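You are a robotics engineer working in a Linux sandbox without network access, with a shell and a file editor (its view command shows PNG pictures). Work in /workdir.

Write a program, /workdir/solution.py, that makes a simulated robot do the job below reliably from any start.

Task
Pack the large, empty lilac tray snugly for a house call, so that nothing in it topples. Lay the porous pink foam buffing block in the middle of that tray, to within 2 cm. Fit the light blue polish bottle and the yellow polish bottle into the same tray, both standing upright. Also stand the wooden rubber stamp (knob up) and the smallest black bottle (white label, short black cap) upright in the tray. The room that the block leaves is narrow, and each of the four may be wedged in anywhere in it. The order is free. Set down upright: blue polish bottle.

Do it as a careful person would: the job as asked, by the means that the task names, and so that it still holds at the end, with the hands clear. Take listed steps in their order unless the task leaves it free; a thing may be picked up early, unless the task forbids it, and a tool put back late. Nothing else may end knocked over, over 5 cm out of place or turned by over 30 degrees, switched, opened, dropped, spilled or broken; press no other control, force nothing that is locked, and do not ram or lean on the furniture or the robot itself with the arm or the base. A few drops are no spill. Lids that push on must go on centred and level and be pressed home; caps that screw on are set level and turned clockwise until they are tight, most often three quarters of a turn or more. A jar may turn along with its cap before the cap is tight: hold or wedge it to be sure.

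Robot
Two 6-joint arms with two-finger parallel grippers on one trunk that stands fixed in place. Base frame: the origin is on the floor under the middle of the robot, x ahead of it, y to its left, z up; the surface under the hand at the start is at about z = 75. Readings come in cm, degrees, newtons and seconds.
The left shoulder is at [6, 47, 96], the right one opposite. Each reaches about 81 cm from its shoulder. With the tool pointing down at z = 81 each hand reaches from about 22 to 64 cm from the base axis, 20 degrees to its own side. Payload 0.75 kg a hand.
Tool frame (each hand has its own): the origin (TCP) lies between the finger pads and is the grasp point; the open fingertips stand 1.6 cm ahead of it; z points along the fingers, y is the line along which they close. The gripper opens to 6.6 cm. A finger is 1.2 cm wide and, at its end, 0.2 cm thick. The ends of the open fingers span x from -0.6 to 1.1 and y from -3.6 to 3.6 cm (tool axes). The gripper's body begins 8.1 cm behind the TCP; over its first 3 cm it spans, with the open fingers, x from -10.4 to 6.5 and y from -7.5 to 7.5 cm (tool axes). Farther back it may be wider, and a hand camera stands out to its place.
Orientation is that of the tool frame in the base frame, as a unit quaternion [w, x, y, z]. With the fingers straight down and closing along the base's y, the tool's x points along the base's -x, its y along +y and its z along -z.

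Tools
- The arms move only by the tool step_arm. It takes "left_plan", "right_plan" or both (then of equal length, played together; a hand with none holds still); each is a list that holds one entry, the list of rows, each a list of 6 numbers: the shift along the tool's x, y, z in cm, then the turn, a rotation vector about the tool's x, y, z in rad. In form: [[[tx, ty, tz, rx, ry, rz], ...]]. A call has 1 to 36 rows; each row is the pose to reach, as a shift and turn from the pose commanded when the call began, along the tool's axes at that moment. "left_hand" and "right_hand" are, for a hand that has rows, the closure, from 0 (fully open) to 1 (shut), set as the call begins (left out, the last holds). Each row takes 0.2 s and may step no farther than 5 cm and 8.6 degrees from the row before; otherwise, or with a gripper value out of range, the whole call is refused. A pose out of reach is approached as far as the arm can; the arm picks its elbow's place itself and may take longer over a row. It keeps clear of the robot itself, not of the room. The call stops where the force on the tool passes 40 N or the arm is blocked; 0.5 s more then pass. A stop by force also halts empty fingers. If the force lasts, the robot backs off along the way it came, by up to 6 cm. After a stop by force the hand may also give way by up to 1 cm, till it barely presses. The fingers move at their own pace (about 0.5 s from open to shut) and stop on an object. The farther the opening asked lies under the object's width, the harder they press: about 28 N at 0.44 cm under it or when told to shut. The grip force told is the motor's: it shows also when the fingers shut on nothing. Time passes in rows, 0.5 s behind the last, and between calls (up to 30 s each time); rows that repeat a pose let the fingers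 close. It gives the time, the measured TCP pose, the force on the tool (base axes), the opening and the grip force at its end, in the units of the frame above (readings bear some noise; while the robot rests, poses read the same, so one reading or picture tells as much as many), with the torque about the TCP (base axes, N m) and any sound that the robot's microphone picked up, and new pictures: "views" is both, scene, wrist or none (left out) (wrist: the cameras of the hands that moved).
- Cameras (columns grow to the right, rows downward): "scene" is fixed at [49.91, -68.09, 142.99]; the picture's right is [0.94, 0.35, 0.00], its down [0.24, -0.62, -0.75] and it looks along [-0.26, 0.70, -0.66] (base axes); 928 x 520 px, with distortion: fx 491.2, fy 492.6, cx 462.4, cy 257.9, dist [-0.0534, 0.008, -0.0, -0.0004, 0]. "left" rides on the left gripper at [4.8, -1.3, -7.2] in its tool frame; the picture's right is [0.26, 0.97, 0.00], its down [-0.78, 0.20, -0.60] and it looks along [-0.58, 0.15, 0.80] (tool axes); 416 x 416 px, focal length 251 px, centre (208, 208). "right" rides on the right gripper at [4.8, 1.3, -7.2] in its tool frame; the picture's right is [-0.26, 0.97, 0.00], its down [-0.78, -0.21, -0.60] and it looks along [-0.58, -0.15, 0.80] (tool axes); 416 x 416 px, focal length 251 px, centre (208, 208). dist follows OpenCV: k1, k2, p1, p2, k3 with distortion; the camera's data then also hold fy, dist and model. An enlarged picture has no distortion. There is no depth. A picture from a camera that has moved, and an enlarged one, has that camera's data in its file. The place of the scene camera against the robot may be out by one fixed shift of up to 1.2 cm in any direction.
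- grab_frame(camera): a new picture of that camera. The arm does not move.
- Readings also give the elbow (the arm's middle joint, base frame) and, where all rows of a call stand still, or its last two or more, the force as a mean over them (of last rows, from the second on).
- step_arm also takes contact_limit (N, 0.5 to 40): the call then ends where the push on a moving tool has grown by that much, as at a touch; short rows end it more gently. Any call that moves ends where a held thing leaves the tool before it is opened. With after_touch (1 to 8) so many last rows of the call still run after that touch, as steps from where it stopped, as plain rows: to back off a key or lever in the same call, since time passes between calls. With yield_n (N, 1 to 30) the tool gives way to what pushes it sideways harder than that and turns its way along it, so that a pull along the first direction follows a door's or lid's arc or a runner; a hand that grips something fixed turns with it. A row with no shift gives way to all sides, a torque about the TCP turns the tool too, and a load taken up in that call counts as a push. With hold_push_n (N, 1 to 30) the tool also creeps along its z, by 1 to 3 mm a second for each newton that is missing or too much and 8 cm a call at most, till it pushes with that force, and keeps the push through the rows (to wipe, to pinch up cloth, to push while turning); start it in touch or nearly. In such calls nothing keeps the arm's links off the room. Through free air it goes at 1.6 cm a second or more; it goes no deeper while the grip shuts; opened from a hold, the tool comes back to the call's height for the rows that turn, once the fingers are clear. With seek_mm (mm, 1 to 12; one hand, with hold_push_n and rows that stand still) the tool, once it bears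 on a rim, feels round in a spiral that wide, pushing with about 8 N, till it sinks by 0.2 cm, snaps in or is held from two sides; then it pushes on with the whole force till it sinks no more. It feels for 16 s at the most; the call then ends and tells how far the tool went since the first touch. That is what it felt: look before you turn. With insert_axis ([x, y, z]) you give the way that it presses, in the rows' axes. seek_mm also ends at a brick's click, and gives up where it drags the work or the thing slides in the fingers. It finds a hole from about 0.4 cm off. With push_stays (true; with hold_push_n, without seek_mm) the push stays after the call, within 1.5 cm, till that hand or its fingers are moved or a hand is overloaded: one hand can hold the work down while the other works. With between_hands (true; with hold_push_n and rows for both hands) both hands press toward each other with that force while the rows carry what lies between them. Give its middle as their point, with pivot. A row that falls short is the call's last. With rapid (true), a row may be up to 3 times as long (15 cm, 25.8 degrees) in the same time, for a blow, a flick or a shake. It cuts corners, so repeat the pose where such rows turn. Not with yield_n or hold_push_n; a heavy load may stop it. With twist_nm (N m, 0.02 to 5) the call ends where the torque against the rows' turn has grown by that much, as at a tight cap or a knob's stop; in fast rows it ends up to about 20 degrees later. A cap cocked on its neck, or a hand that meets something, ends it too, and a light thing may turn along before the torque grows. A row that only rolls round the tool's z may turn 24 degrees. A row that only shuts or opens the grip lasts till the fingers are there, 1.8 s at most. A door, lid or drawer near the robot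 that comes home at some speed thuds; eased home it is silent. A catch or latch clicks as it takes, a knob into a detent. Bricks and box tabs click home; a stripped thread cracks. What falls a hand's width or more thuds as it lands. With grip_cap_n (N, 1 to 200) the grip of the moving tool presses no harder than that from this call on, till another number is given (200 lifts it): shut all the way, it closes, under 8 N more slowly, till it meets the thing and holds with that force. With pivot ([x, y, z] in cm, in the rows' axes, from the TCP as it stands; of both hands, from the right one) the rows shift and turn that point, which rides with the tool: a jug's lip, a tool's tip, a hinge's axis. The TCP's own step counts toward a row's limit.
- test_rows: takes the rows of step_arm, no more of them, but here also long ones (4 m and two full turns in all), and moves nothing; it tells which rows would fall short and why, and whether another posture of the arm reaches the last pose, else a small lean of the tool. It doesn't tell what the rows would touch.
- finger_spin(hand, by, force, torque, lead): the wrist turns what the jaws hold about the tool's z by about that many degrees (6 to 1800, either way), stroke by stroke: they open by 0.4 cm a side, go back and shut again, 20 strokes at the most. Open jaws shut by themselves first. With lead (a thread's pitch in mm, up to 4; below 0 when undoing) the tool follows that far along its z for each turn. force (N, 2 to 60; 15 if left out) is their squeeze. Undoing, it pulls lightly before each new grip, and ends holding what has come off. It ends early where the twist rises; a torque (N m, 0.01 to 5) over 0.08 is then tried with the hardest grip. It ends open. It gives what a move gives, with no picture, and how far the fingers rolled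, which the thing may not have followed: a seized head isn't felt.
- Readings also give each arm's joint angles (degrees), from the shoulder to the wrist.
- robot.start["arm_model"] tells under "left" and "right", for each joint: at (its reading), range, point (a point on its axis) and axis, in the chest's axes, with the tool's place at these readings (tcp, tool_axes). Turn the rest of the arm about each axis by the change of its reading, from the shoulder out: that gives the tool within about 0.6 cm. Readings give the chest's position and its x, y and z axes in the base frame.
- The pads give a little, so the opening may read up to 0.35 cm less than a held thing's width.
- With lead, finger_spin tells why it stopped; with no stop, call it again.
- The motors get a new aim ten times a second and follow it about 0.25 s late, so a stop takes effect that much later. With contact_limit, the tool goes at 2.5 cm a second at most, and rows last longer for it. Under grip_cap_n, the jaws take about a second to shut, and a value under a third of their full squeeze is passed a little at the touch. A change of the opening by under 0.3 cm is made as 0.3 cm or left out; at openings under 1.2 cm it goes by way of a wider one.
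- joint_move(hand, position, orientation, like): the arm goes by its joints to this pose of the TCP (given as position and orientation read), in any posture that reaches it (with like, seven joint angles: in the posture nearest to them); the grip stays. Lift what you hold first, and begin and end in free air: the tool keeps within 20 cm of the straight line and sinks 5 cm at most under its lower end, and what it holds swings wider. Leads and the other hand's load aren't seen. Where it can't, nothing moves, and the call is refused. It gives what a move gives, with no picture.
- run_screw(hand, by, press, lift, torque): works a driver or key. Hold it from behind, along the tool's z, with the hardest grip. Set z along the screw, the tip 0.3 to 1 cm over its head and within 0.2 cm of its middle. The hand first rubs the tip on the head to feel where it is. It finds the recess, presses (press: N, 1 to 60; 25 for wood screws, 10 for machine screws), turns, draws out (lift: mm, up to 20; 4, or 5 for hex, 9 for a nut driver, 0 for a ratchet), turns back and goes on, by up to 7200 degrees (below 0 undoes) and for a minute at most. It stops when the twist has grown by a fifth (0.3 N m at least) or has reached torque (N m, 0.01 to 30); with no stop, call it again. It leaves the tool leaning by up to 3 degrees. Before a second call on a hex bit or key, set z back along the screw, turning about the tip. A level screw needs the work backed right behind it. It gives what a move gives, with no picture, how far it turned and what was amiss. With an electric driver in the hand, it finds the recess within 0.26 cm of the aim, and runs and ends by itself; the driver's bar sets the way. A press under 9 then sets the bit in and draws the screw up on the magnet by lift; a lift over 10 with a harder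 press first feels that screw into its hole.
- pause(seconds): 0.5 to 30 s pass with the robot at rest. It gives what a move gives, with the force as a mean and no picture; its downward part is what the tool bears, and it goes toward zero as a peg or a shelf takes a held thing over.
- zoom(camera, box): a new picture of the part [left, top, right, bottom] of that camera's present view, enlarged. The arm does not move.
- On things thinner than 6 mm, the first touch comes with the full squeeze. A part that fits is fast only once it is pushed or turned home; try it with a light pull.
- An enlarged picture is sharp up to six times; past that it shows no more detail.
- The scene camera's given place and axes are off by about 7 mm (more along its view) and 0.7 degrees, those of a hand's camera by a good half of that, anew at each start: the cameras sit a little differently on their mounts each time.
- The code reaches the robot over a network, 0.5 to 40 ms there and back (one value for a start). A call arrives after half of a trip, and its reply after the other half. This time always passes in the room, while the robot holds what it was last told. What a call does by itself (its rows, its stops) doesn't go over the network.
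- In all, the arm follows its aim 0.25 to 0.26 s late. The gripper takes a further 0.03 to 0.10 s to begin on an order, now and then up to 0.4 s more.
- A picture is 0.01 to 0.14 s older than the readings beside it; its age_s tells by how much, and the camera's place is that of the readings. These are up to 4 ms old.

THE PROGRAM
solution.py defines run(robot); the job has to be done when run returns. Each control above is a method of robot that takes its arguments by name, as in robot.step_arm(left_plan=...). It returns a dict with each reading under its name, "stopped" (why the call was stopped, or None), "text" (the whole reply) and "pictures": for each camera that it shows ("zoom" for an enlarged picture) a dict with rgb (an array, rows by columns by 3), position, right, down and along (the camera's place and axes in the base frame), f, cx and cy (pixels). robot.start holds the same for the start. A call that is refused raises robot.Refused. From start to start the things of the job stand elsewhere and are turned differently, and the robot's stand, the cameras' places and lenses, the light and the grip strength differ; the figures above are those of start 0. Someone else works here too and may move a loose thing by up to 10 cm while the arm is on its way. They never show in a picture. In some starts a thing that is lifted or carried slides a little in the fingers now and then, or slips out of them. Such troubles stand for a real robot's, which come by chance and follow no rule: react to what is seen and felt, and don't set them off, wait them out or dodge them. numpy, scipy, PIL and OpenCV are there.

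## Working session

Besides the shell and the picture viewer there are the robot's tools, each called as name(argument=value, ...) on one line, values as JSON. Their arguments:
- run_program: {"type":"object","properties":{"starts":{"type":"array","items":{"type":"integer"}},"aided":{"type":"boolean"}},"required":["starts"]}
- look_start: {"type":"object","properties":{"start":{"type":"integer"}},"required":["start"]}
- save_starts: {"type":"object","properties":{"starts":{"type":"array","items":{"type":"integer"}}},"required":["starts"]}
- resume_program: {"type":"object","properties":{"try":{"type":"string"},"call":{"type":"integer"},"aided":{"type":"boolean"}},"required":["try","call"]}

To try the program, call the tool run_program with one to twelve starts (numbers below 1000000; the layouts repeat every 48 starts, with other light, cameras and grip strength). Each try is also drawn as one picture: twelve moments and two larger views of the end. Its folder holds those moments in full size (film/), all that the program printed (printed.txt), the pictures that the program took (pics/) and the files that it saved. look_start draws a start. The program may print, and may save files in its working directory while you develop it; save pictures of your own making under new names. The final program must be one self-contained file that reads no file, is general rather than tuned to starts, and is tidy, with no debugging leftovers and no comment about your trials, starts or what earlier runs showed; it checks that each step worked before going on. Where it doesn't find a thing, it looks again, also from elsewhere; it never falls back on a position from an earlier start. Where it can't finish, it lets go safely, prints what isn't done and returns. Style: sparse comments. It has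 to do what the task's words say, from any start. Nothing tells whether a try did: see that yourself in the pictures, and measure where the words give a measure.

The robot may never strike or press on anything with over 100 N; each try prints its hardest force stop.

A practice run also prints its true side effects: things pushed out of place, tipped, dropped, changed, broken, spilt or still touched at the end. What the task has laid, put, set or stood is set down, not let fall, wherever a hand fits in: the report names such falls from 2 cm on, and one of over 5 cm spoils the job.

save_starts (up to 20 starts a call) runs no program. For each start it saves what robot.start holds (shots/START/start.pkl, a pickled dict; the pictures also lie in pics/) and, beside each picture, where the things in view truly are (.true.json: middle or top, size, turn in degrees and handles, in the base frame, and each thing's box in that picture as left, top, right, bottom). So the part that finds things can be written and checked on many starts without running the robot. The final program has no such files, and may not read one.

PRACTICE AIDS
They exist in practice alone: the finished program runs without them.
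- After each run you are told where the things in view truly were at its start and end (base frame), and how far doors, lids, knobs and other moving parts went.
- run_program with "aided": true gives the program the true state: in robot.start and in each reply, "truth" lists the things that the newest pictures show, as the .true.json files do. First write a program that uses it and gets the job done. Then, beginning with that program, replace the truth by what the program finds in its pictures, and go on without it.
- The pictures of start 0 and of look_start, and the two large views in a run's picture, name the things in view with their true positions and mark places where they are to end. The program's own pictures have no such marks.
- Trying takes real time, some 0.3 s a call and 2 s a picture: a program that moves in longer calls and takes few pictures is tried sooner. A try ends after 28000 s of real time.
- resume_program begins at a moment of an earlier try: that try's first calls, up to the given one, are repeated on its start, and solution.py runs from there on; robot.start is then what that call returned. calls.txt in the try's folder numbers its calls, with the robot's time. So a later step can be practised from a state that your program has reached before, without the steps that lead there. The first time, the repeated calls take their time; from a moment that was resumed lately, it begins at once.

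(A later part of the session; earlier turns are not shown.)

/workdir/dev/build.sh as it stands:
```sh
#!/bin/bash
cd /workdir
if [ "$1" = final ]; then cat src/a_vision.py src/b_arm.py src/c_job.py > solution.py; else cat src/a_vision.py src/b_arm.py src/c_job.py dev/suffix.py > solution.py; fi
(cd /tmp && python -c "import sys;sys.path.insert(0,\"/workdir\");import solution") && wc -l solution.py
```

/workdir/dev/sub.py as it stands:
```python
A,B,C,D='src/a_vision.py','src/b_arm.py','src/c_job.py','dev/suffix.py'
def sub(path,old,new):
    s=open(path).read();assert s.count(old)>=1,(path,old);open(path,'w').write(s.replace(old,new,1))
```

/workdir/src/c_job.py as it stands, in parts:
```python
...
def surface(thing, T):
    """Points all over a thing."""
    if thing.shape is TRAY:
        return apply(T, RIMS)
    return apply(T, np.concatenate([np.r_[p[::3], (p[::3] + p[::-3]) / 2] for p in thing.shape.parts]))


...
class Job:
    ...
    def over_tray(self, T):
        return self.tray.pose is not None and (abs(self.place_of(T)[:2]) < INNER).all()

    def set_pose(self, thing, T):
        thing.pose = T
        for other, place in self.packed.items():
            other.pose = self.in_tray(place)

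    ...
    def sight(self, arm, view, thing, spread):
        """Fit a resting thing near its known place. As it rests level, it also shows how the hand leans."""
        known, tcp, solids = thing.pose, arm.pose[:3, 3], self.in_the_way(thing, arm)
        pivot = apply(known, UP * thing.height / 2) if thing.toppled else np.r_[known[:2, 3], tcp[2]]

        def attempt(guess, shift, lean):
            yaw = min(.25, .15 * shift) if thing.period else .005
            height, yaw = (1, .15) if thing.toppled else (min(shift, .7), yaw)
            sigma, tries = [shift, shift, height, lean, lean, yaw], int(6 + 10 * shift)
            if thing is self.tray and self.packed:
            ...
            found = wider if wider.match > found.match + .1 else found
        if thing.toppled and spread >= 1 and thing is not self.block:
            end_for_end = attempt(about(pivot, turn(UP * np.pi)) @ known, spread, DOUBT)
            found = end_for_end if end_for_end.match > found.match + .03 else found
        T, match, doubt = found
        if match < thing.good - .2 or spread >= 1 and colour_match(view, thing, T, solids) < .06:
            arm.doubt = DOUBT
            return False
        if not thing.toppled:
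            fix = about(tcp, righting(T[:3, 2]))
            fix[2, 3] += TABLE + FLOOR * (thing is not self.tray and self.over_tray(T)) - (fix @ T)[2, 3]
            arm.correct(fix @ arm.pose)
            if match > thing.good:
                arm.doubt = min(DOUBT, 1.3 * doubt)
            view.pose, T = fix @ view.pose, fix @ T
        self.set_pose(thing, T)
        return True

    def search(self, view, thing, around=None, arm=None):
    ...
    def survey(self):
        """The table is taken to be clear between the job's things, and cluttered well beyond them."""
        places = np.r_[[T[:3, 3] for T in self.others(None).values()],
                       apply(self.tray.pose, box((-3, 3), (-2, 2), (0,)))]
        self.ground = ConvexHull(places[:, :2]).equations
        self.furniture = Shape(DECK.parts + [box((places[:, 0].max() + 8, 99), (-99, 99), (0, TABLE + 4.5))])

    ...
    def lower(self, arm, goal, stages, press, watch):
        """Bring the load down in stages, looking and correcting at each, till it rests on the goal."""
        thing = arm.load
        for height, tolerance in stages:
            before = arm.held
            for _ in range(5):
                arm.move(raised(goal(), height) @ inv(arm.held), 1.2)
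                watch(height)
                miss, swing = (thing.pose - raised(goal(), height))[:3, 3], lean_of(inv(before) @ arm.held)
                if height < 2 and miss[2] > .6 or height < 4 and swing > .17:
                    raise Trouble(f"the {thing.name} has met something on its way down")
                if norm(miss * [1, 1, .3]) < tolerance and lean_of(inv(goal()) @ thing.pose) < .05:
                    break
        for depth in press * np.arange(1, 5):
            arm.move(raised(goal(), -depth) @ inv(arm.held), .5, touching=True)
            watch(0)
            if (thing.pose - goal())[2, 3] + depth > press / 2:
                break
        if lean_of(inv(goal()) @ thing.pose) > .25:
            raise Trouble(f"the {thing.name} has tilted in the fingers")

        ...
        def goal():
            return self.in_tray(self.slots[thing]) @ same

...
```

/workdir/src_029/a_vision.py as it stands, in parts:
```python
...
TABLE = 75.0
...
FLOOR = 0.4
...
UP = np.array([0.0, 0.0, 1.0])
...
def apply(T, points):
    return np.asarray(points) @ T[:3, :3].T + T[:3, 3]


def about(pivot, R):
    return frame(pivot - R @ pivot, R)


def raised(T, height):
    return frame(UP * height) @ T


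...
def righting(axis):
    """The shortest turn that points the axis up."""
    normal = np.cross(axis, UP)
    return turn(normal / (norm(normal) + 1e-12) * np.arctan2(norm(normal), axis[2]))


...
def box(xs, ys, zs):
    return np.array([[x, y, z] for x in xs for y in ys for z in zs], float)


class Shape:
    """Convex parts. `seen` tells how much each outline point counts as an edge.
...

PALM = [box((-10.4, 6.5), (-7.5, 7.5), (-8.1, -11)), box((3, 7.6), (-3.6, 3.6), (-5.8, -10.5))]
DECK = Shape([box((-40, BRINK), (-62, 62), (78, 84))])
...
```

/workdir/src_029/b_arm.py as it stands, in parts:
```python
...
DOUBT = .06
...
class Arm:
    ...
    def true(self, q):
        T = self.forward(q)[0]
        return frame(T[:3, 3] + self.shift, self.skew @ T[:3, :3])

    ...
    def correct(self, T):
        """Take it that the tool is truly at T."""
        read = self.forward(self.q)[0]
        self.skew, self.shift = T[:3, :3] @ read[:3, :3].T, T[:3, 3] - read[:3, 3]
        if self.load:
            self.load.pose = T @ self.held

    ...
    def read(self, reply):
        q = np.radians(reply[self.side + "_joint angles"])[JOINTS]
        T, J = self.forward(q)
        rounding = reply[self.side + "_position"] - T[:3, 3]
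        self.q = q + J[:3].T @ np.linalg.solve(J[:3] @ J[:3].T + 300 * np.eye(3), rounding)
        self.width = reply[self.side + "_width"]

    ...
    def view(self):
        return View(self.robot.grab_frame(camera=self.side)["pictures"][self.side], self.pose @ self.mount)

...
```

```bash
cd /workdir; export OMP_NUM_THREADS=1; awk '/injected/{f=1} f' runs/030_start144022/trace.txt | grep -v -E "packed |slipped|fit_filled" | cut -c1-175 | head -52; echo; grep -B4 -A2 "does not get to" runs/030_start100713/trace.txt | cut -c1-170; sed -n 140,163p dev/suffix.py
```

```text
[155   246s] TROUBLE injected {'buf': ([36.2, -2.0, 76.6], 0), 'bla': ([32.7, 20.7, 75.9], 91), 'sta': ([36.4, -7.0, 78.7], 0), 'blu': ([38.5, -4.9, 77.8], 0), 'yel': ([40.4, 
[156   248s]   move l [32.14 22.31 90.98] miss [0.15 0.17 0.11] w 0.0
[159   254s]   move l [ 28.03  39.96 104.  ] miss [-0.07  0.29  0.09] w 6.6
[160   257s]   move r [33.74 -6.78 89.79] miss [-0.24  0.17 -0.71] w 6.56
[161   257s]    fit sight tray m=0.97 d [-0.05 -0.04  0.09] rot [0.3 0.2 0.1] doubt 0.060 0.004
[161   257s]    room 0.34
[161   257s] PLAN black bottle left at [29.18 20.92 75.  ] tilt 22 reach/roll [30.18  0.92] spot None there [49.27 -0.01]
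[162   262s]   move r [ 28.01 -39.94 104.  ] miss [-0.25 -0.11  0.15] w 6.56
[163   266s]   move l [25.23 21.36 87.5 ] miss [-0.15 -0.02 -0.53] w 6.6
[164   266s]    fit sight black bottle m=0.44 n=63 d [ 1.19  0.97 -0.59] rot [-3.3 -4.1 -0. ]
[164   266s]    fit sight black bottle m=0.46 n=63 d [ 1.19  0.95 -0.57] rot [-3.4 -4.4 -0. ]
[164   266s]    detect black bottle  0.27 [29.29 22.32 74.92]
[164   266s]    detect black bottle lying 0.80 [30.11 20.75 76.02]
[164   266s]    fit sight black bottle m=0.88 n=104 d [-0.3   0.01  0.42] rot [-0.5  1.7 -0.7]
[164   266s]    fit sight black bottle m=0.55 n=98 d [ 0.63 -0.08 -1.15] rot [-1.4  3.8 -1.8]
[164   266s] PLAN black bottle left at [29.8  20.76 76.44] tilt 72 reach/roll [42.66  0.88] spot [29.5  4.  75. ] there [34.13 -0.79]
[165   281s]   move l [37.69 23.67 87.5 ] miss [-0.09 -0.47  0.25] w 6.6
[166   281s]    fit sight black bottle m=0.84 n=148 d [ 0.23 -1.36  0.4 ] rot [-0.6 -0.1 -0.4]
[166   281s]    fit sight black bottle m=0.64 n=136 d [-0.07 -0.78 -0.51] rot [-0.4  0.5  8.8]
[168   286s]   move l [35.64 21.42 87.5 ] miss [-0.04  0.12 -0.05] w 3.8
[169   288s]   move l [35.64 21.42 80.4 ] miss [-0.24 -0.15 -0.05] w 3.8
[170   288s]    fit sight black bottle m=0.86 n=214 d [ 0.36  0.37 -0.29] rot [ 0.7 -2.   0.3]
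[171   290s]   move l [35.97 21.81 80.33] miss [ 0.08  0.04 -0.06] w 3.8
[172   290s]    fit sight black bottle m=0.86 n=232 d [-0.02  0.01  0.03] rot [-1.3 -0.3  0.1]
[173   291s]   move l [35.95 21.84 77.09] miss [ 0.47 -0.43  0.88] w 3.8
[174   291s]    fit sight black bottle m=0.85 n=284 d [0.17 0.13 0.06] rot [1.7 1.7 0.1]
[175   292s]   move l [36.13 21.97 77.04] miss [ 0.54 -0.56  1.06] w 3.8
[176   292s]    fit sight black bottle m=0.83 n=283 d [ 0.02 -0.01  0.04] rot [ 0.8  0.8 -0. ]
[177   294s]   move l [36.16 21.96 77.03] miss [ 0.52 -0.52  1.12] w 3.8
[178   294s]    fit sight black bottle m=0.83 n=282 d [-0.01 -0.01  0.02] rot [0.5 0.7 0. ]
[178   294s] TROUBLE the hand does not get to the black bottle {'buf': ([36.2, -2.0, 76.6], 0), 'bla': ([32.7, 20.7, 75.9], 91), 'sta': ([36.4, -7.0, 78.7], 0), 'blu': ([38.5,
[179   297s]   move l [36.67 21.44 87.5 ] miss [0.14 0.15 0.12] w 3.8
[182   303s]   move l [ 28.03  39.96 104.  ] miss [-0.11 -0.    0.23] w 6.6
[183   306s]   move r [33.73 -6.9  89.79] miss [-0.14  0.13 -0.89] w 6.56
[184   306s]    fit sight tray m=0.96 d [ 0.01 -0.03  0.01] rot [ 0.   0.1 -0.1] doubt 0.060 0.004
[184   306s]    room 0.33
[184   306s] PLAN black bottle left at [30.56 19.89 76.7 ] tilt 72 reach/roll [43.71  0.89] spot [29.5  4.  75. ] there [34.13 -0.79]
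[185   314s]   move r [ 28.01 -39.94 104.  ] miss [-0.4  -0.09  0.39] w 6.56
[186   317s]   move l [38.34 22.8  87.5 ] miss [-0.04  0.07 -0.43] w 6.6
[187   317s]    fit sight black bottle m=0.86 n=151 d [-0.54 -0.41  0.15] rot [ 0.3  0.7 -0.8]
[187   317s]    fit sight black bottle m=0.65 n=145 d [-0.48 -0.69 -0.75] rot [-0.2  0.9 -0.2]
[189   321s]   move l [35.63 21.49 87.5 ] miss [ 0.11  0.06 -0.05] w 3.8
[190   323s]   move l [35.63 21.49 80.41] miss [-0.04 -0.19 -0.16] w 3.8
[191   323s]    fit sight black bottle m=0.87 n=216 d [ 0.42  0.29 -0.17] rot [-0.2 -1.2  0.6]
[192   324s]   move l [36.02 21.84 80.34] miss [-0.15 -0.02 -0.  ] w 3.8
[193   324s]    fit sight black bottle m=0.86 n=223 d [-0.02 -0.02  0.01] rot [-0.5 -0.3 -0.1]
[194   326s]   move l [36.   21.82 77.05] miss [ 0.16 -0.24  0.78] w 3.8
[195   326s]    fit sight black bottle m=0.84 n=281 d [0.18 0.13 0.03] rot [0.1 0.4 0.2]
[196   328s]   move l [36.18 21.97 77.04] miss [ 0.24 -0.52  0.87] w 3.8
[197   328s]    fit sight black bottle m=0.84 n=287 d [-0.03 -0.01 -0.  ] rot [ 1.6  0.7 -0.1]
[198   330s]   move l [36.15 21.93 77.03] miss [ 0.29 -0.34  0.81] w 3.8
[199   330s]    fit sight black bottle m=0.83 n=289 d [ 0.   -0.    0.03] rot [-2.1 -0.3  0.4]

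[ 30    99s]    fit sight buffing block m=0.99 n=276 d [0.02 0.06 0.01] rot [-0.3 -0.8  0.1]
[ 32   102s]    fit sight_load buffing block m=0.99 n=246 d [ 0.03  0.03 -0.01] rot [ 0.  -0.   0.5]
[ 33   105s]   move r [ 33.12 -23.1   85.2 ] miss [-0.14 -0.04 -0.15] w 2.0
[ 34   109s] SHORT ["right hand out of reach, approached as far as the arm can: row 15 (row 15: the arm would meet the robot's body; short by 0.5 cm and 3.0 degrees)"]
[ 34   109s] TROUBLE the right arm does not get to [ 33. -23.  79.] {'buf': ([33.1, -23.1, 78.1], 26), 'bla': ([32.0, 27.0, 77.4], 0), 'sta': ([41.4, -36.1, 78.3], 0), 'b
[ 36   112s]   move r [ 34.65 -23.51  85.2 ] miss [-0.22 -0.59 -0.65] w 2.0
[ 37   112s]    fit sight_load buffing block m=0.84 n=234 d [ 0.32  0.11 -0.54] rot [1.1 8.6 0.3]
    if mode and thing is s.items[which] and not _S.get('faulted'):
        _S['faulted'] = True
        arm, rng = next(a for a in s.arms if a.load), np.random.default_rng(_N)
        if mode == 1:
            for _ in range(30):
                a = rng.uniform(0, 6.28)
                T = raised(about(arm.pose[:3, 3], turn(np.array([np.cos(a), np.sin(a), 0]) * (.9 if which in (1, 2) else .6))) @ arm.pose, 0)
                T = raised(T, TABLE + 1.3 - (T @ arm.held)[2, 3] + .8 * (which in (1, 2)))
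                if arm.solve(T) is not None and lean_of(T) > 1.9 and arm.strain(T) < 9:
                    break
            arm.move(T)
        elif mode in (2, 3):
            u = 1 if mode == 3 else rng.uniform(.2, .6)
            for _ in range(9):
                T = frame((s.in_tray(s.slots[thing]) - thing.pose)[:3, 3] * [u, u, 0]) @ arm.pose
                u *= .8
                if arm.strain(T) < 9 and arm.solve(T) is not None:
                    break
            arm.move(T)
        arm.jaws(4.5)
        arm.move(raised(arm.pose, 3))
        arm.jaws(0)
        raise Trouble('injected')
    return held_by
```

```bash
cd /workdir; cat dev/lietest.py; cat dev/lying.py | head -30; python - <<'E'
import json,pickle,numpy as np
for n in ('scene','left'):
  for t in json.load(open(f'shots/22/pics/000_{n}.true.json'))['things']:
    if 'lamp' in t['name'] or 'rest' in t['name']:print(t)
s=pickle.load(open('shots/22/start.pkl','rb'));m=s['arm_model']['left'];print(np.round((np.array(m['point'])-m['tcp'])@np.array(m['tool_axes']).T,1))
E
```

```text
import sys,pickle,json,time;sys.path.insert(0,'.');sys.path.insert(0,'dev')
src=''.join(open(f'src/{n}.py').read() for n in('a_vision','b_arm','c_job'));exec(src)
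np.set_printoptions(precision=0,suppress=True,linewidth=200)
NM=['swab tray','buffing block','sky polish bottle','lemon polish bottle','rubber stamp','primer bottle']
class R: pass
for s in map(int,sys.argv[1:]):
    rng=np.random.default_rng(s)
    r=R();r.start=pickle.load(open(f'shots/{s%32}/start.pkl','rb'));j=Job(r)
    tr={t['name']:t for t in json.load(open(f'shots/{s%32}/pics/000_scene.true.json'))['things'] if t['name'] in NM}
    for th,n in zip((j.tray,*j.items),NM):th.pose=flat(*tr[n].get('centre',tr[n].get('top'))[:2],75,np.radians(tr[n]['yaw']))
    j.survey();j.choose_layout();o=f'{s:2d}';t0=time.time()
    for th in j.items:
        if th is not j.block:
            home=th.pose;at=attitudes(th,True)[rng.integers(24)];th.pose=frame(home[:3,3]+at[:3,2]*rng.uniform(2,6))@at;th.attempts=1
            o+=f' || {th.name[:3]}{th.pose[:2,3]}{np.degrees(np.arctan2(at[1,2],at[0,2])):.0f}'
            for k in range(4):
                th.attempts+=1
                try:arm,g,a,b,spot=j.plan(th,th.pose)
                except Trouble as e:o+=' FAIL';break
                goal=j.in_tray(j.slots[th]) if spot is None else spot
                pts=j.obstacles(j.others(th))[0]
                c=[clearance(Shape(fingers(w).parts+PALM),T@g,pts,j.furniture) for T,w in((th.pose@a,j.opening(th)),(goal@b,th.width+.9))]
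                o+=f" {arm.side[0]}{'T' if spot is None else 'L' if lean_of(spot)>.3 else 'U'}{np.degrees(np.pi-lean_of(g)):.0f}{'f' if g[1,1]<0 else ''} r{max(arm.bearing(th.pose@a@g)[0],arm.bearing(goal@b@g)[0]):.0f} c{min(c):.1f}"
                th.pose=goal@b
                if not th.toppled:break
        j.packed[th]=j.slots[th];th.pose=j.in_tray(j.slots[th])
    print(o,f'{time.time()-t0:.0f}s',flush=True)
"""offline: is there a plan for toppled things? usage: lying.py n_per_layout"""
import pickle,sys,glob,json,os,cv2,time,numpy as np
from multiprocessing import Pool
src=''.join(open(f'src/{n}.py').read() for n in('a_vision','b_arm','c_job'))
for a,b in eval(os.environ.get('SUB','[]')):
    assert a in src,a;src=src.replace(a,b)
src=src.replace("        if best[0] > 60:\n","        self.cost = best[0], least\n        if best[0] > 60:\n")
exec(src);cv2.setNumThreads(1)
NM=['swab tray','buffing block','sky polish bottle','lemon polish bottle','rubber stamp','primer bottle']
HARD={r[:3] for r in pickle.load(open('/tmp/lying0.pkl','rb')) if r[5]=='none' or r[6][0]>25} if os.environ.get('HARD') else None
def setup(s):
    class R:start=pickle.load(open(f'shots/{s}/start.pkl','rb'))
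    job=Job(R);tr={t['name']:t for t in json.load(open(f'shots/{s}/pics/000_scene.true.json'))['things'] if t['name'] in NM}
    for th,n in zip((job.tray,*job.items),NM):th.pose=flat(*tr[n].get('centre',tr[n].get('top'))[:2],TABLE,np.radians(tr[n]['yaw']))
    job.survey();job.choose_layout();return job
def case(job,k,j,s):
    rng=np.random.default_rng([s,k,j]);th=job.items[k];a=rng.uniform(0,6.28)
    p=th.home[:3,3]+(th.height/2+th.thickness+rng.uniform(-1,1))*np.array([np.cos(a),np.sin(a),0])
    p[0]=max(p[0],17.5+abs(np.cos(a))*th.height/2)
    th.pose=flat(*p,a)@attitudes(th,True)[0];th.attempts=2
    return p,a,min(norm(surface(o,T)[:,None,:2]-surface(th,th.pose)[::5,:2],axis=2).min() for o,T in job.others(th).items())>.3
def advance(job,k):
    for o in job.items[:k]:job.packed[o]=job.slots[o];o.pose=job.in_tray(job.slots[o])
def one(s):
    if HARD and s not in {h[0] for h in HARD}:return []
    job=setup(s);out=[]
    for th in job.items:th.home=th.pose
    for k in range(1,5):
        advance(job,k);th=job.items[k]
        for j in range(int(sys.argv[1])):
[[ 27.7  35.9  13. ]
 [ 27.7  36.    8.2]
 [ 27.7  36.    8.2]
 [ 18.2  23.7 -18.2]
 [  6.1   7.9 -19.4]
 [ -0.   -0.  -20. ]
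 [ -0.   -0.   -9.5]]
```

```bash
cd /workdir; export OMP_NUM_THREADS=1; sed -n 31,60p dev/lying.py; python - <<'E'
import json,glob
seen=0
for f in sorted(glob.glob('shots/*/pics/*.true.json')):
    T=json.load(open(f))['things'];L=[t for t in T if 'lamp' in t['name']]
    if L and seen<2:
        seen+=1;print(f,{k:v for k,v in L[0].items() if k!='box'},[t['centre'] for t in T if t['name']=='sky polish bottle'])
E
```

```text
            if HARD and (s,k,j) not in HARD:continue
            p,a,ok=case(job,k,j,s)
            if not ok:continue
            t0=time.time();th.attempts=2
            try:
                arm,grasp,_,_,spot=job.plan(th,th.pose);kind=('slot' if spot is None else 'lay' if lean_of(spot)>.3 else 'stand')
            except Trouble:kind='none';grasp=np.eye(4)
            out.append((s,k,j,p[:2].round(),round(np.degrees(a)),kind,np.round(job.cost,1),round(180-np.degrees(lean_of(grasp))),round(grasp[2,3],1),time.time()-t0))
    return out
if __name__=='__main__':
    np.set_printoptions(precision=2,suppress=True,linewidth=200)
    R=sum(Pool(2).map(one,range(32),1),[]);pickle.dump(R,open('/tmp/lying.pkl','wb'))
    from collections import Counter
    for k in range(1,5):
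        X=[r for r in R if r[1]==k];print(k,Counter(r[5] for r in X),'cost>10:',sum(r[6][0]>10 for r in X),'>25:',sum(r[6][0]>25 for r in X),f't={np.mean([r[-1] for r in X]):.1f}')
    for r in R:
        if HARD or r[5]=='none' or r[6][0]>15 or r[6][1]>45:print(*r[:-1])
shots/14/pics/000_left.true.json {'name': 'gel curing lamp', 'centre': [62.5, 43.0, 80.0], 'size': [21.0, 19.0, 10.0], 'yaw': -90.0, 'tilt': 0, 'foot_top_z': [75.0, 85.0]} [[45.0, 18.0, 77.4]]
shots/14/pics/000_right.true.json {'name': 'gel curing lamp', 'centre': [62.5, 43.0, 80.0], 'size': [21.0, 19.0, 10.0], 'yaw': -90.0, 'tilt': 0, 'foot_top_z': [75.0, 85.0]} [[45.0, 18.0, 77.4]]
```

```bash
cd /workdir; export OMP_NUM_THREADS=1; time python dev/lying.py 3 > /tmp/l0.txt; cp /tmp/lying.pkl /tmp/lying_a.pkl; head -4 /tmp/l0.txt
```

```text
Still running in the background as job /tmp/bash_jobs.1000/0e5f3900ce4e (pid 13456).
```

```bash
ps aux | grep lying | head -4; cat /tmp/l0.txt
```

```text
agent    13682  0.0  0.0   4320  2628 ?        S    21:45   0:00 grep lying
```

```bash
cd /workdir; cp -r src src_030; python - <<'E'
exec(open('dev/sub.py').read())
sub(C,'''        if not thing.toppled:
            fix = about(tcp, righting(T[:3, 2]))
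            fix[2, 3] += TABLE + FLOOR * (thing is not self.tray and self.over_tray(T)) - (fix @ T)[2, 3]
            arm.correct(fix @ arm.pose)
            if match > thing.good:
                arm.doubt = min(DOUBT, 1.3 * doubt)
            view.pose, T = fix @ view.pose, fix @ T
        self.set_pose(thing, T)
        return True
''','''        fix = np.eye(4)
        if not thing.toppled:
            fix = about(tcp, righting(T[:3, 2]))
            fix[2, 3] += TABLE + FLOOR * (thing is not self.tray and self.over_tray(T)) - (fix @ T)[2, 3]
            if match > thing.good:
                arm.doubt = min(DOUBT, 1.3 * doubt)
        elif abs(T[2, 2]) < .25 and not self.over_tray(T):
            fix, arm.doubt = about(tcp, arm.skew.T), DOUBT
            fix[2, 3] += TABLE + thing.thickness - apply(fix @ T, UP * thing.height / 2)[2]
        arm.correct(fix @ arm.pose)
        view.pose = fix @ view.pose
        self.set_pose(thing, fix @ T)
        return True
''')
sub(C,'''        """Fit a resting thing near its known place. As it rests level, it also shows how the hand leans."""''',
'''        """Fit a resting thing near its known place. It also shows the hand's height and, if it stands, its lean."""''')
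sub(C,'''                if height < 2 and miss[2] > .6 or height < 4 and swing > .17:
                    raise''','''                if height < 2 and miss[2] > .6 or height < 4 and swing > .17:
                    if not self.over_tray(goal()):  # the table: the hand is lower than was thought
                        arm.correct(raised(arm.pose, TABLE - surface(thing, thing.pose)[:, 2].min()))
                    raise''')
sub(A,'''PALM = [box((-10.4, 6.5), (-7.5, 7.5), (-8.1, -11)), box((3, 7.6), (-3.6, 3.6), (-5.8, -10.5))]''',
'''PALM = [box((-10.4, 6.5), (-7.5, 7.5), (-8.1, -11)), box((3, 7.6), (-3.6, 3.6), (-5.8, -10.5)),
        box((-3, 3), (-3, 3), (-11, -23))]''')
sub(C,'''        self.furniture = Shape(DECK.parts + [box((places[:, 0].max() + 8, 99), (-99, 99), (0, TABLE + 4.5))])''',
'''        self.furniture = Shape(DECK.parts + [box((places[:, 0].max() + beyond, 99), (-99, 99), (0, TABLE + height))
                                             for beyond, height in ((8, 4.5), (11, 10))])''')
E
dev/build.sh; cat /tmp/l0.txt | head -5
```

```text
1592 solution.py
```

```bash
cd /workdir; cat /tmp/bash_jobs.1000/0e5f3900ce4e/stdout /tmp/bash_jobs.1000/0e5f3900ce4e/stderr | tail -20; tail -30 /tmp/l0.txt; wc -l src/*.py; diff -r src_030 src
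```

```text
1 Counter({'stand': 58, 'lay': 37}) cost>10: 12 >25: 3 t=6.4
2 Counter({'stand': 69, 'lay': 21, 'none': 1}) cost>10: 4 >25: 2 t=5.4
3 Counter({'stand': 58, 'lay': 35, 'none': 3}) cost>10: 10 >25: 3 t=5.7
4 Counter({'stand': 60, 'lay': 36}) cost>10: 1 >25: 0 t=9.4

real	22m5.778s
user	42m47.504s
sys	0m8.437s
1 Counter({'stand': 58, 'lay': 37}) cost>10: 12 >25: 3 t=6.4
2 Counter({'stand': 69, 'lay': 21, 'none': 1}) cost>10: 4 >25: 2 t=5.4
3 Counter({'stand': 58, 'lay': 35, 'none': 3}) cost>10: 10 >25: 3 t=5.7
4 Counter({'stand': 60, 'lay': 36}) cost>10: 1 >25: 0 t=9.4
1 1 1 [46. 18.] 284 stand [18.8 22.4] 72 5.9
1 1 2 [42. 19.] 233 stand [34.  37.7] 72 5.9
7 1 0 [41.  9.] 277 stand [31.5 36.4] 63 5.9
10 3 1 [ 20. -34.] 239 none [121.7 140. ] 180 0.0
10 3 2 [ 20. -33.] 240 none [121.7 140. ] 180 0.0
12 2 0 [ 31. -17.] 159 lay [22.5 40.8] 125 5.9
15 1 0 [37. 21.] 136 stand [18.3 24.8] 56 5.9
18 1 2 [48. 13.] 301 lay [39.  56.8] 110 5.9
22 3 0 [ 23. -25.] 85 none [139.6 144.5] 180 0.0
25 2 0 [ 38. -18.] 60 none [63.  66.9] 180 0.0
25 3 1 [ 20. -29.] 140 lay [21.7 42.2] 125 1.1
30 2 2 [36. -9.] 136 stand [36.  42.4] 72 5.9
31 1 1 [41.  9.] 221 stand [21.2 28.7] 56 5.9
31 1 2 [44. 17.] 108 stand [23.8 31.3] 72 5.9
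  484 src/a_vision.py
  193 src/b_arm.py
  742 src/c_job.py
 1419 total
diff -r src_030/a_vision.py src/a_vision.py
143c143,144
< PALM = [box((-10.4, 6.5), (-7.5, 7.5), (-8.1, -11)), box((3, 7.6), (-3.6, 3.6), (-5.8, -10.5))]
---
> PALM = [box((-10.4, 6.5), (-7.5, 7.5), (-8.1, -11)), box((3, 7.6), (-3.6, 3.6), (-5.8, -10.5)),
>         box((-3, 3), (-3, 3), (-11, -23))]
diff -r src_030/c_job.py src/c_job.py
168c168
<         """Fit a resting thing near its known place. As it rests level, it also shows how the hand leans."""
---
>         """Fit a resting thing near its known place. It also shows the hand's height and, if it stands, its lean."""
190a191
>         fix = np.eye(4)
194d194
<             arm.correct(fix @ arm.pose)
197,198c197,202
<             view.pose, T = fix @ view.pose, fix @ T
<         self.set_pose(thing, T)
---
>         elif abs(T[2, 2]) < .25 and not self.over_tray(T):
>             fix, arm.doubt = about(tcp, arm.skew.T), DOUBT
>             fix[2, 3] += TABLE + thing.thickness - apply(fix @ T, UP * thing.height / 2)[2]
>         arm.correct(fix @ arm.pose)
>         view.pose = fix @ view.pose
>         self.set_pose(thing, fix @ T)
395c399,400
<         self.furniture = Shape(DECK.parts + [box((places[:, 0].max() + 8, 99), (-99, 99), (0, TABLE + 4.5))])
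---
>         self.furniture = Shape(DECK.parts + [box((places[:, 0].max() + beyond, 99), (-99, 99), (0, TABLE + height))
>                                              for beyond, height in ((8, 4.5), (11, 10))])
573a579,580
>                     if not self.over_tray(goal()):  # the table: the hand is lower than was thought
>                         arm.correct(raised(arm.pose, TABLE - surface(thing, thing.pose)[:, 2].min()))
```

```bash
cd /workdir; cat dev/lying.py; cat dev/plantest2.py; cat dev/build.sh
```

```text
"""offline: is there a plan for toppled things? usage: lying.py n_per_layout"""
import pickle,sys,glob,json,os,cv2,time,numpy as np
from multiprocessing import Pool
src=''.join(open(f'src/{n}.py').read() for n in('a_vision','b_arm','c_job'))
for a,b in eval(os.environ.get('SUB','[]')):
    assert a in src,a;src=src.replace(a,b)
src=src.replace("        if best[0] > 60:\n","        self.cost = best[0], least\n        if best[0] > 60:\n")
exec(src);cv2.setNumThreads(1)
NM=['swab tray','buffing block','sky polish bottle','lemon polish bottle','rubber stamp','primer bottle']
HARD={r[:3] for r in pickle.load(open('/tmp/lying0.pkl','rb')) if r[5]=='none' or r[6][0]>25} if os.environ.get('HARD') else None
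def setup(s):
    class R:start=pickle.load(open(f'shots/{s}/start.pkl','rb'))
    job=Job(R);tr={t['name']:t for t in json.load(open(f'shots/{s}/pics/000_scene.true.json'))['things'] if t['name'] in NM}
    for th,n in zip((job.tray,*job.items),NM):th.pose=flat(*tr[n].get('centre',tr[n].get('top'))[:2],TABLE,np.radians(tr[n]['yaw']))
    job.survey();job.choose_layout();return job
def case(job,k,j,s):
    rng=np.random.default_rng([s,k,j]);th=job.items[k];a=rng.uniform(0,6.28)
    p=th.home[:3,3]+(th.height/2+th.thickness+rng.uniform(-1,1))*np.array([np.cos(a),np.sin(a),0])
    p[0]=max(p[0],17.5+abs(np.cos(a))*th.height/2)
    th.pose=flat(*p,a)@attitudes(th,True)[0];th.attempts=2
    return p,a,min(norm(surface(o,T)[:,None,:2]-surface(th,th.pose)[::5,:2],axis=2).min() for o,T in job.others(th).items())>.3
def advance(job,k):
    for o in job.items[:k]:job.packed[o]=job.slots[o];o.pose=job.in_tray(job.slots[o])
def one(s):
    if HARD and s not in {h[0] for h in HARD}:return []
    job=setup(s);out=[]
    for th in job.items:th.home=th.pose
    for k in range(1,5):
        advance(job,k);th=job.items[k]
        for j in range(int(sys.argv[1])):
            if HARD and (s,k,j) not in HARD:continue
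            p,a,ok=case(job,k,j,s)
            if not ok:continue
            t0=time.time();th.attempts=2
            try:
                arm,grasp,_,_,spot=job.plan(th,th.pose);kind=('slot' if spot is None else 'lay' if lean_of(spot)>.3 else 'stand')
            except Trouble:kind='none';grasp=np.eye(4)
            out.append((s,k,j,p[:2].round(),round(np.degrees(a)),kind,np.round(job.cost,1),round(180-np.degrees(lean_of(grasp))),round(grasp[2,3],1),time.time()-t0))
    return out
if __name__=='__main__':
    np.set_printoptions(precision=2,suppress=True,linewidth=200)
    R=sum(Pool(2).map(one,range(32),1),[]);pickle.dump(R,open('/tmp/lying.pkl','wb'))
    from collections import Counter
    for k in range(1,5):
        X=[r for r in R if r[1]==k];print(k,Counter(r[5] for r in X),'cost>10:',sum(r[6][0]>10 for r in X),'>25:',sum(r[6][0]>25 for r in X),f't={np.mean([r[-1] for r in X]):.1f}')
    for r in R:
        if HARD or r[5]=='none' or r[6][0]>15 or r[6][1]>45:print(*r[:-1])
import sys,pickle,json,time;sys.path.insert(0,'.');sys.path.insert(0,'dev')
src=''.join(open(f'src/{n}.py').read() for n in('a_vision','b_arm','c_job'));
import os
for a,b in eval(os.environ.get('SUB','[]')):
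    assert a in src;src=src.replace(a,b)
exec(src)
np.set_printoptions(precision=1,suppress=True,linewidth=200)
NM=['swab tray','buffing block','sky polish bottle','lemon polish bottle','rubber stamp','primer bottle']
class R: pass
for s in map(int,sys.argv[1:]):
    r=R();r.start=pickle.load(open(f'shots/{s}/start.pkl','rb'));j=Job(r)
    tr={t['name']:t for t in json.load(open(f'shots/{s}/pics/000_scene.true.json'))['things'] if t['name'] in NM}
    for th,n in zip((j.tray,*j.items),NM):th.pose=flat(*tr[n].get('centre',tr[n].get('top'))[:2],75,np.radians(tr[n]['yaw']))
    j.survey()
    t0=time.time();j.choose_layout();o=f'{s:2d} {j.tray.pose[:2,3]}'
    while j.waiting():
        th=j.first_to_move(j.waiting()[0])
        j.rearrange()
        for k in range(1):
            th.attempts+=1
            try:arm,g,a,b,spot=j.plan(th,th.pose)
            except Trouble as e:o+=' | FAIL';break
            goal=j.in_tray(j.slots[th]) if spot is None else spot
            pts=j.obstacles(j.others(th))[0]
            c=[clearance(Shape(fingers(w).parts+PALM),T@g,pts,j.furniture) for T,w in((th.pose@a,j.opening(th)),(goal@b,th.width+.9))]
            o+=f" |{th.name[:3]} {arm.side[0]}{'' if spot is None else '*'} t{np.degrees(np.pi-lean_of(g)):.0f}"
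            if spot is None:
                P=raised(goal@b@g,CARRY);o+=' v%d'%arm.sees(P,apply(j.tray.pose,RIMS),j.obstacles(j.others(th))[1]+fingers(th.width).solids(P)).sum()
            th.pose=goal@b
            if spot is None:j.packed[th]=j.slots[th];break
    print(o,f'{time.time()-t0:.0f}s',flush=True)
#!/bin/bash
cd /workdir
if [ "$1" = final ]; then cat src/a_vision.py src/b_arm.py src/c_job.py > solution.py; else cat src/a_vision.py src/b_arm.py src/c_job.py dev/suffix.py > solution.py; fi
(cd /tmp && python -c "import sys;sys.path.insert(0,\"/workdir\");import solution") && wc -l solution.py
```

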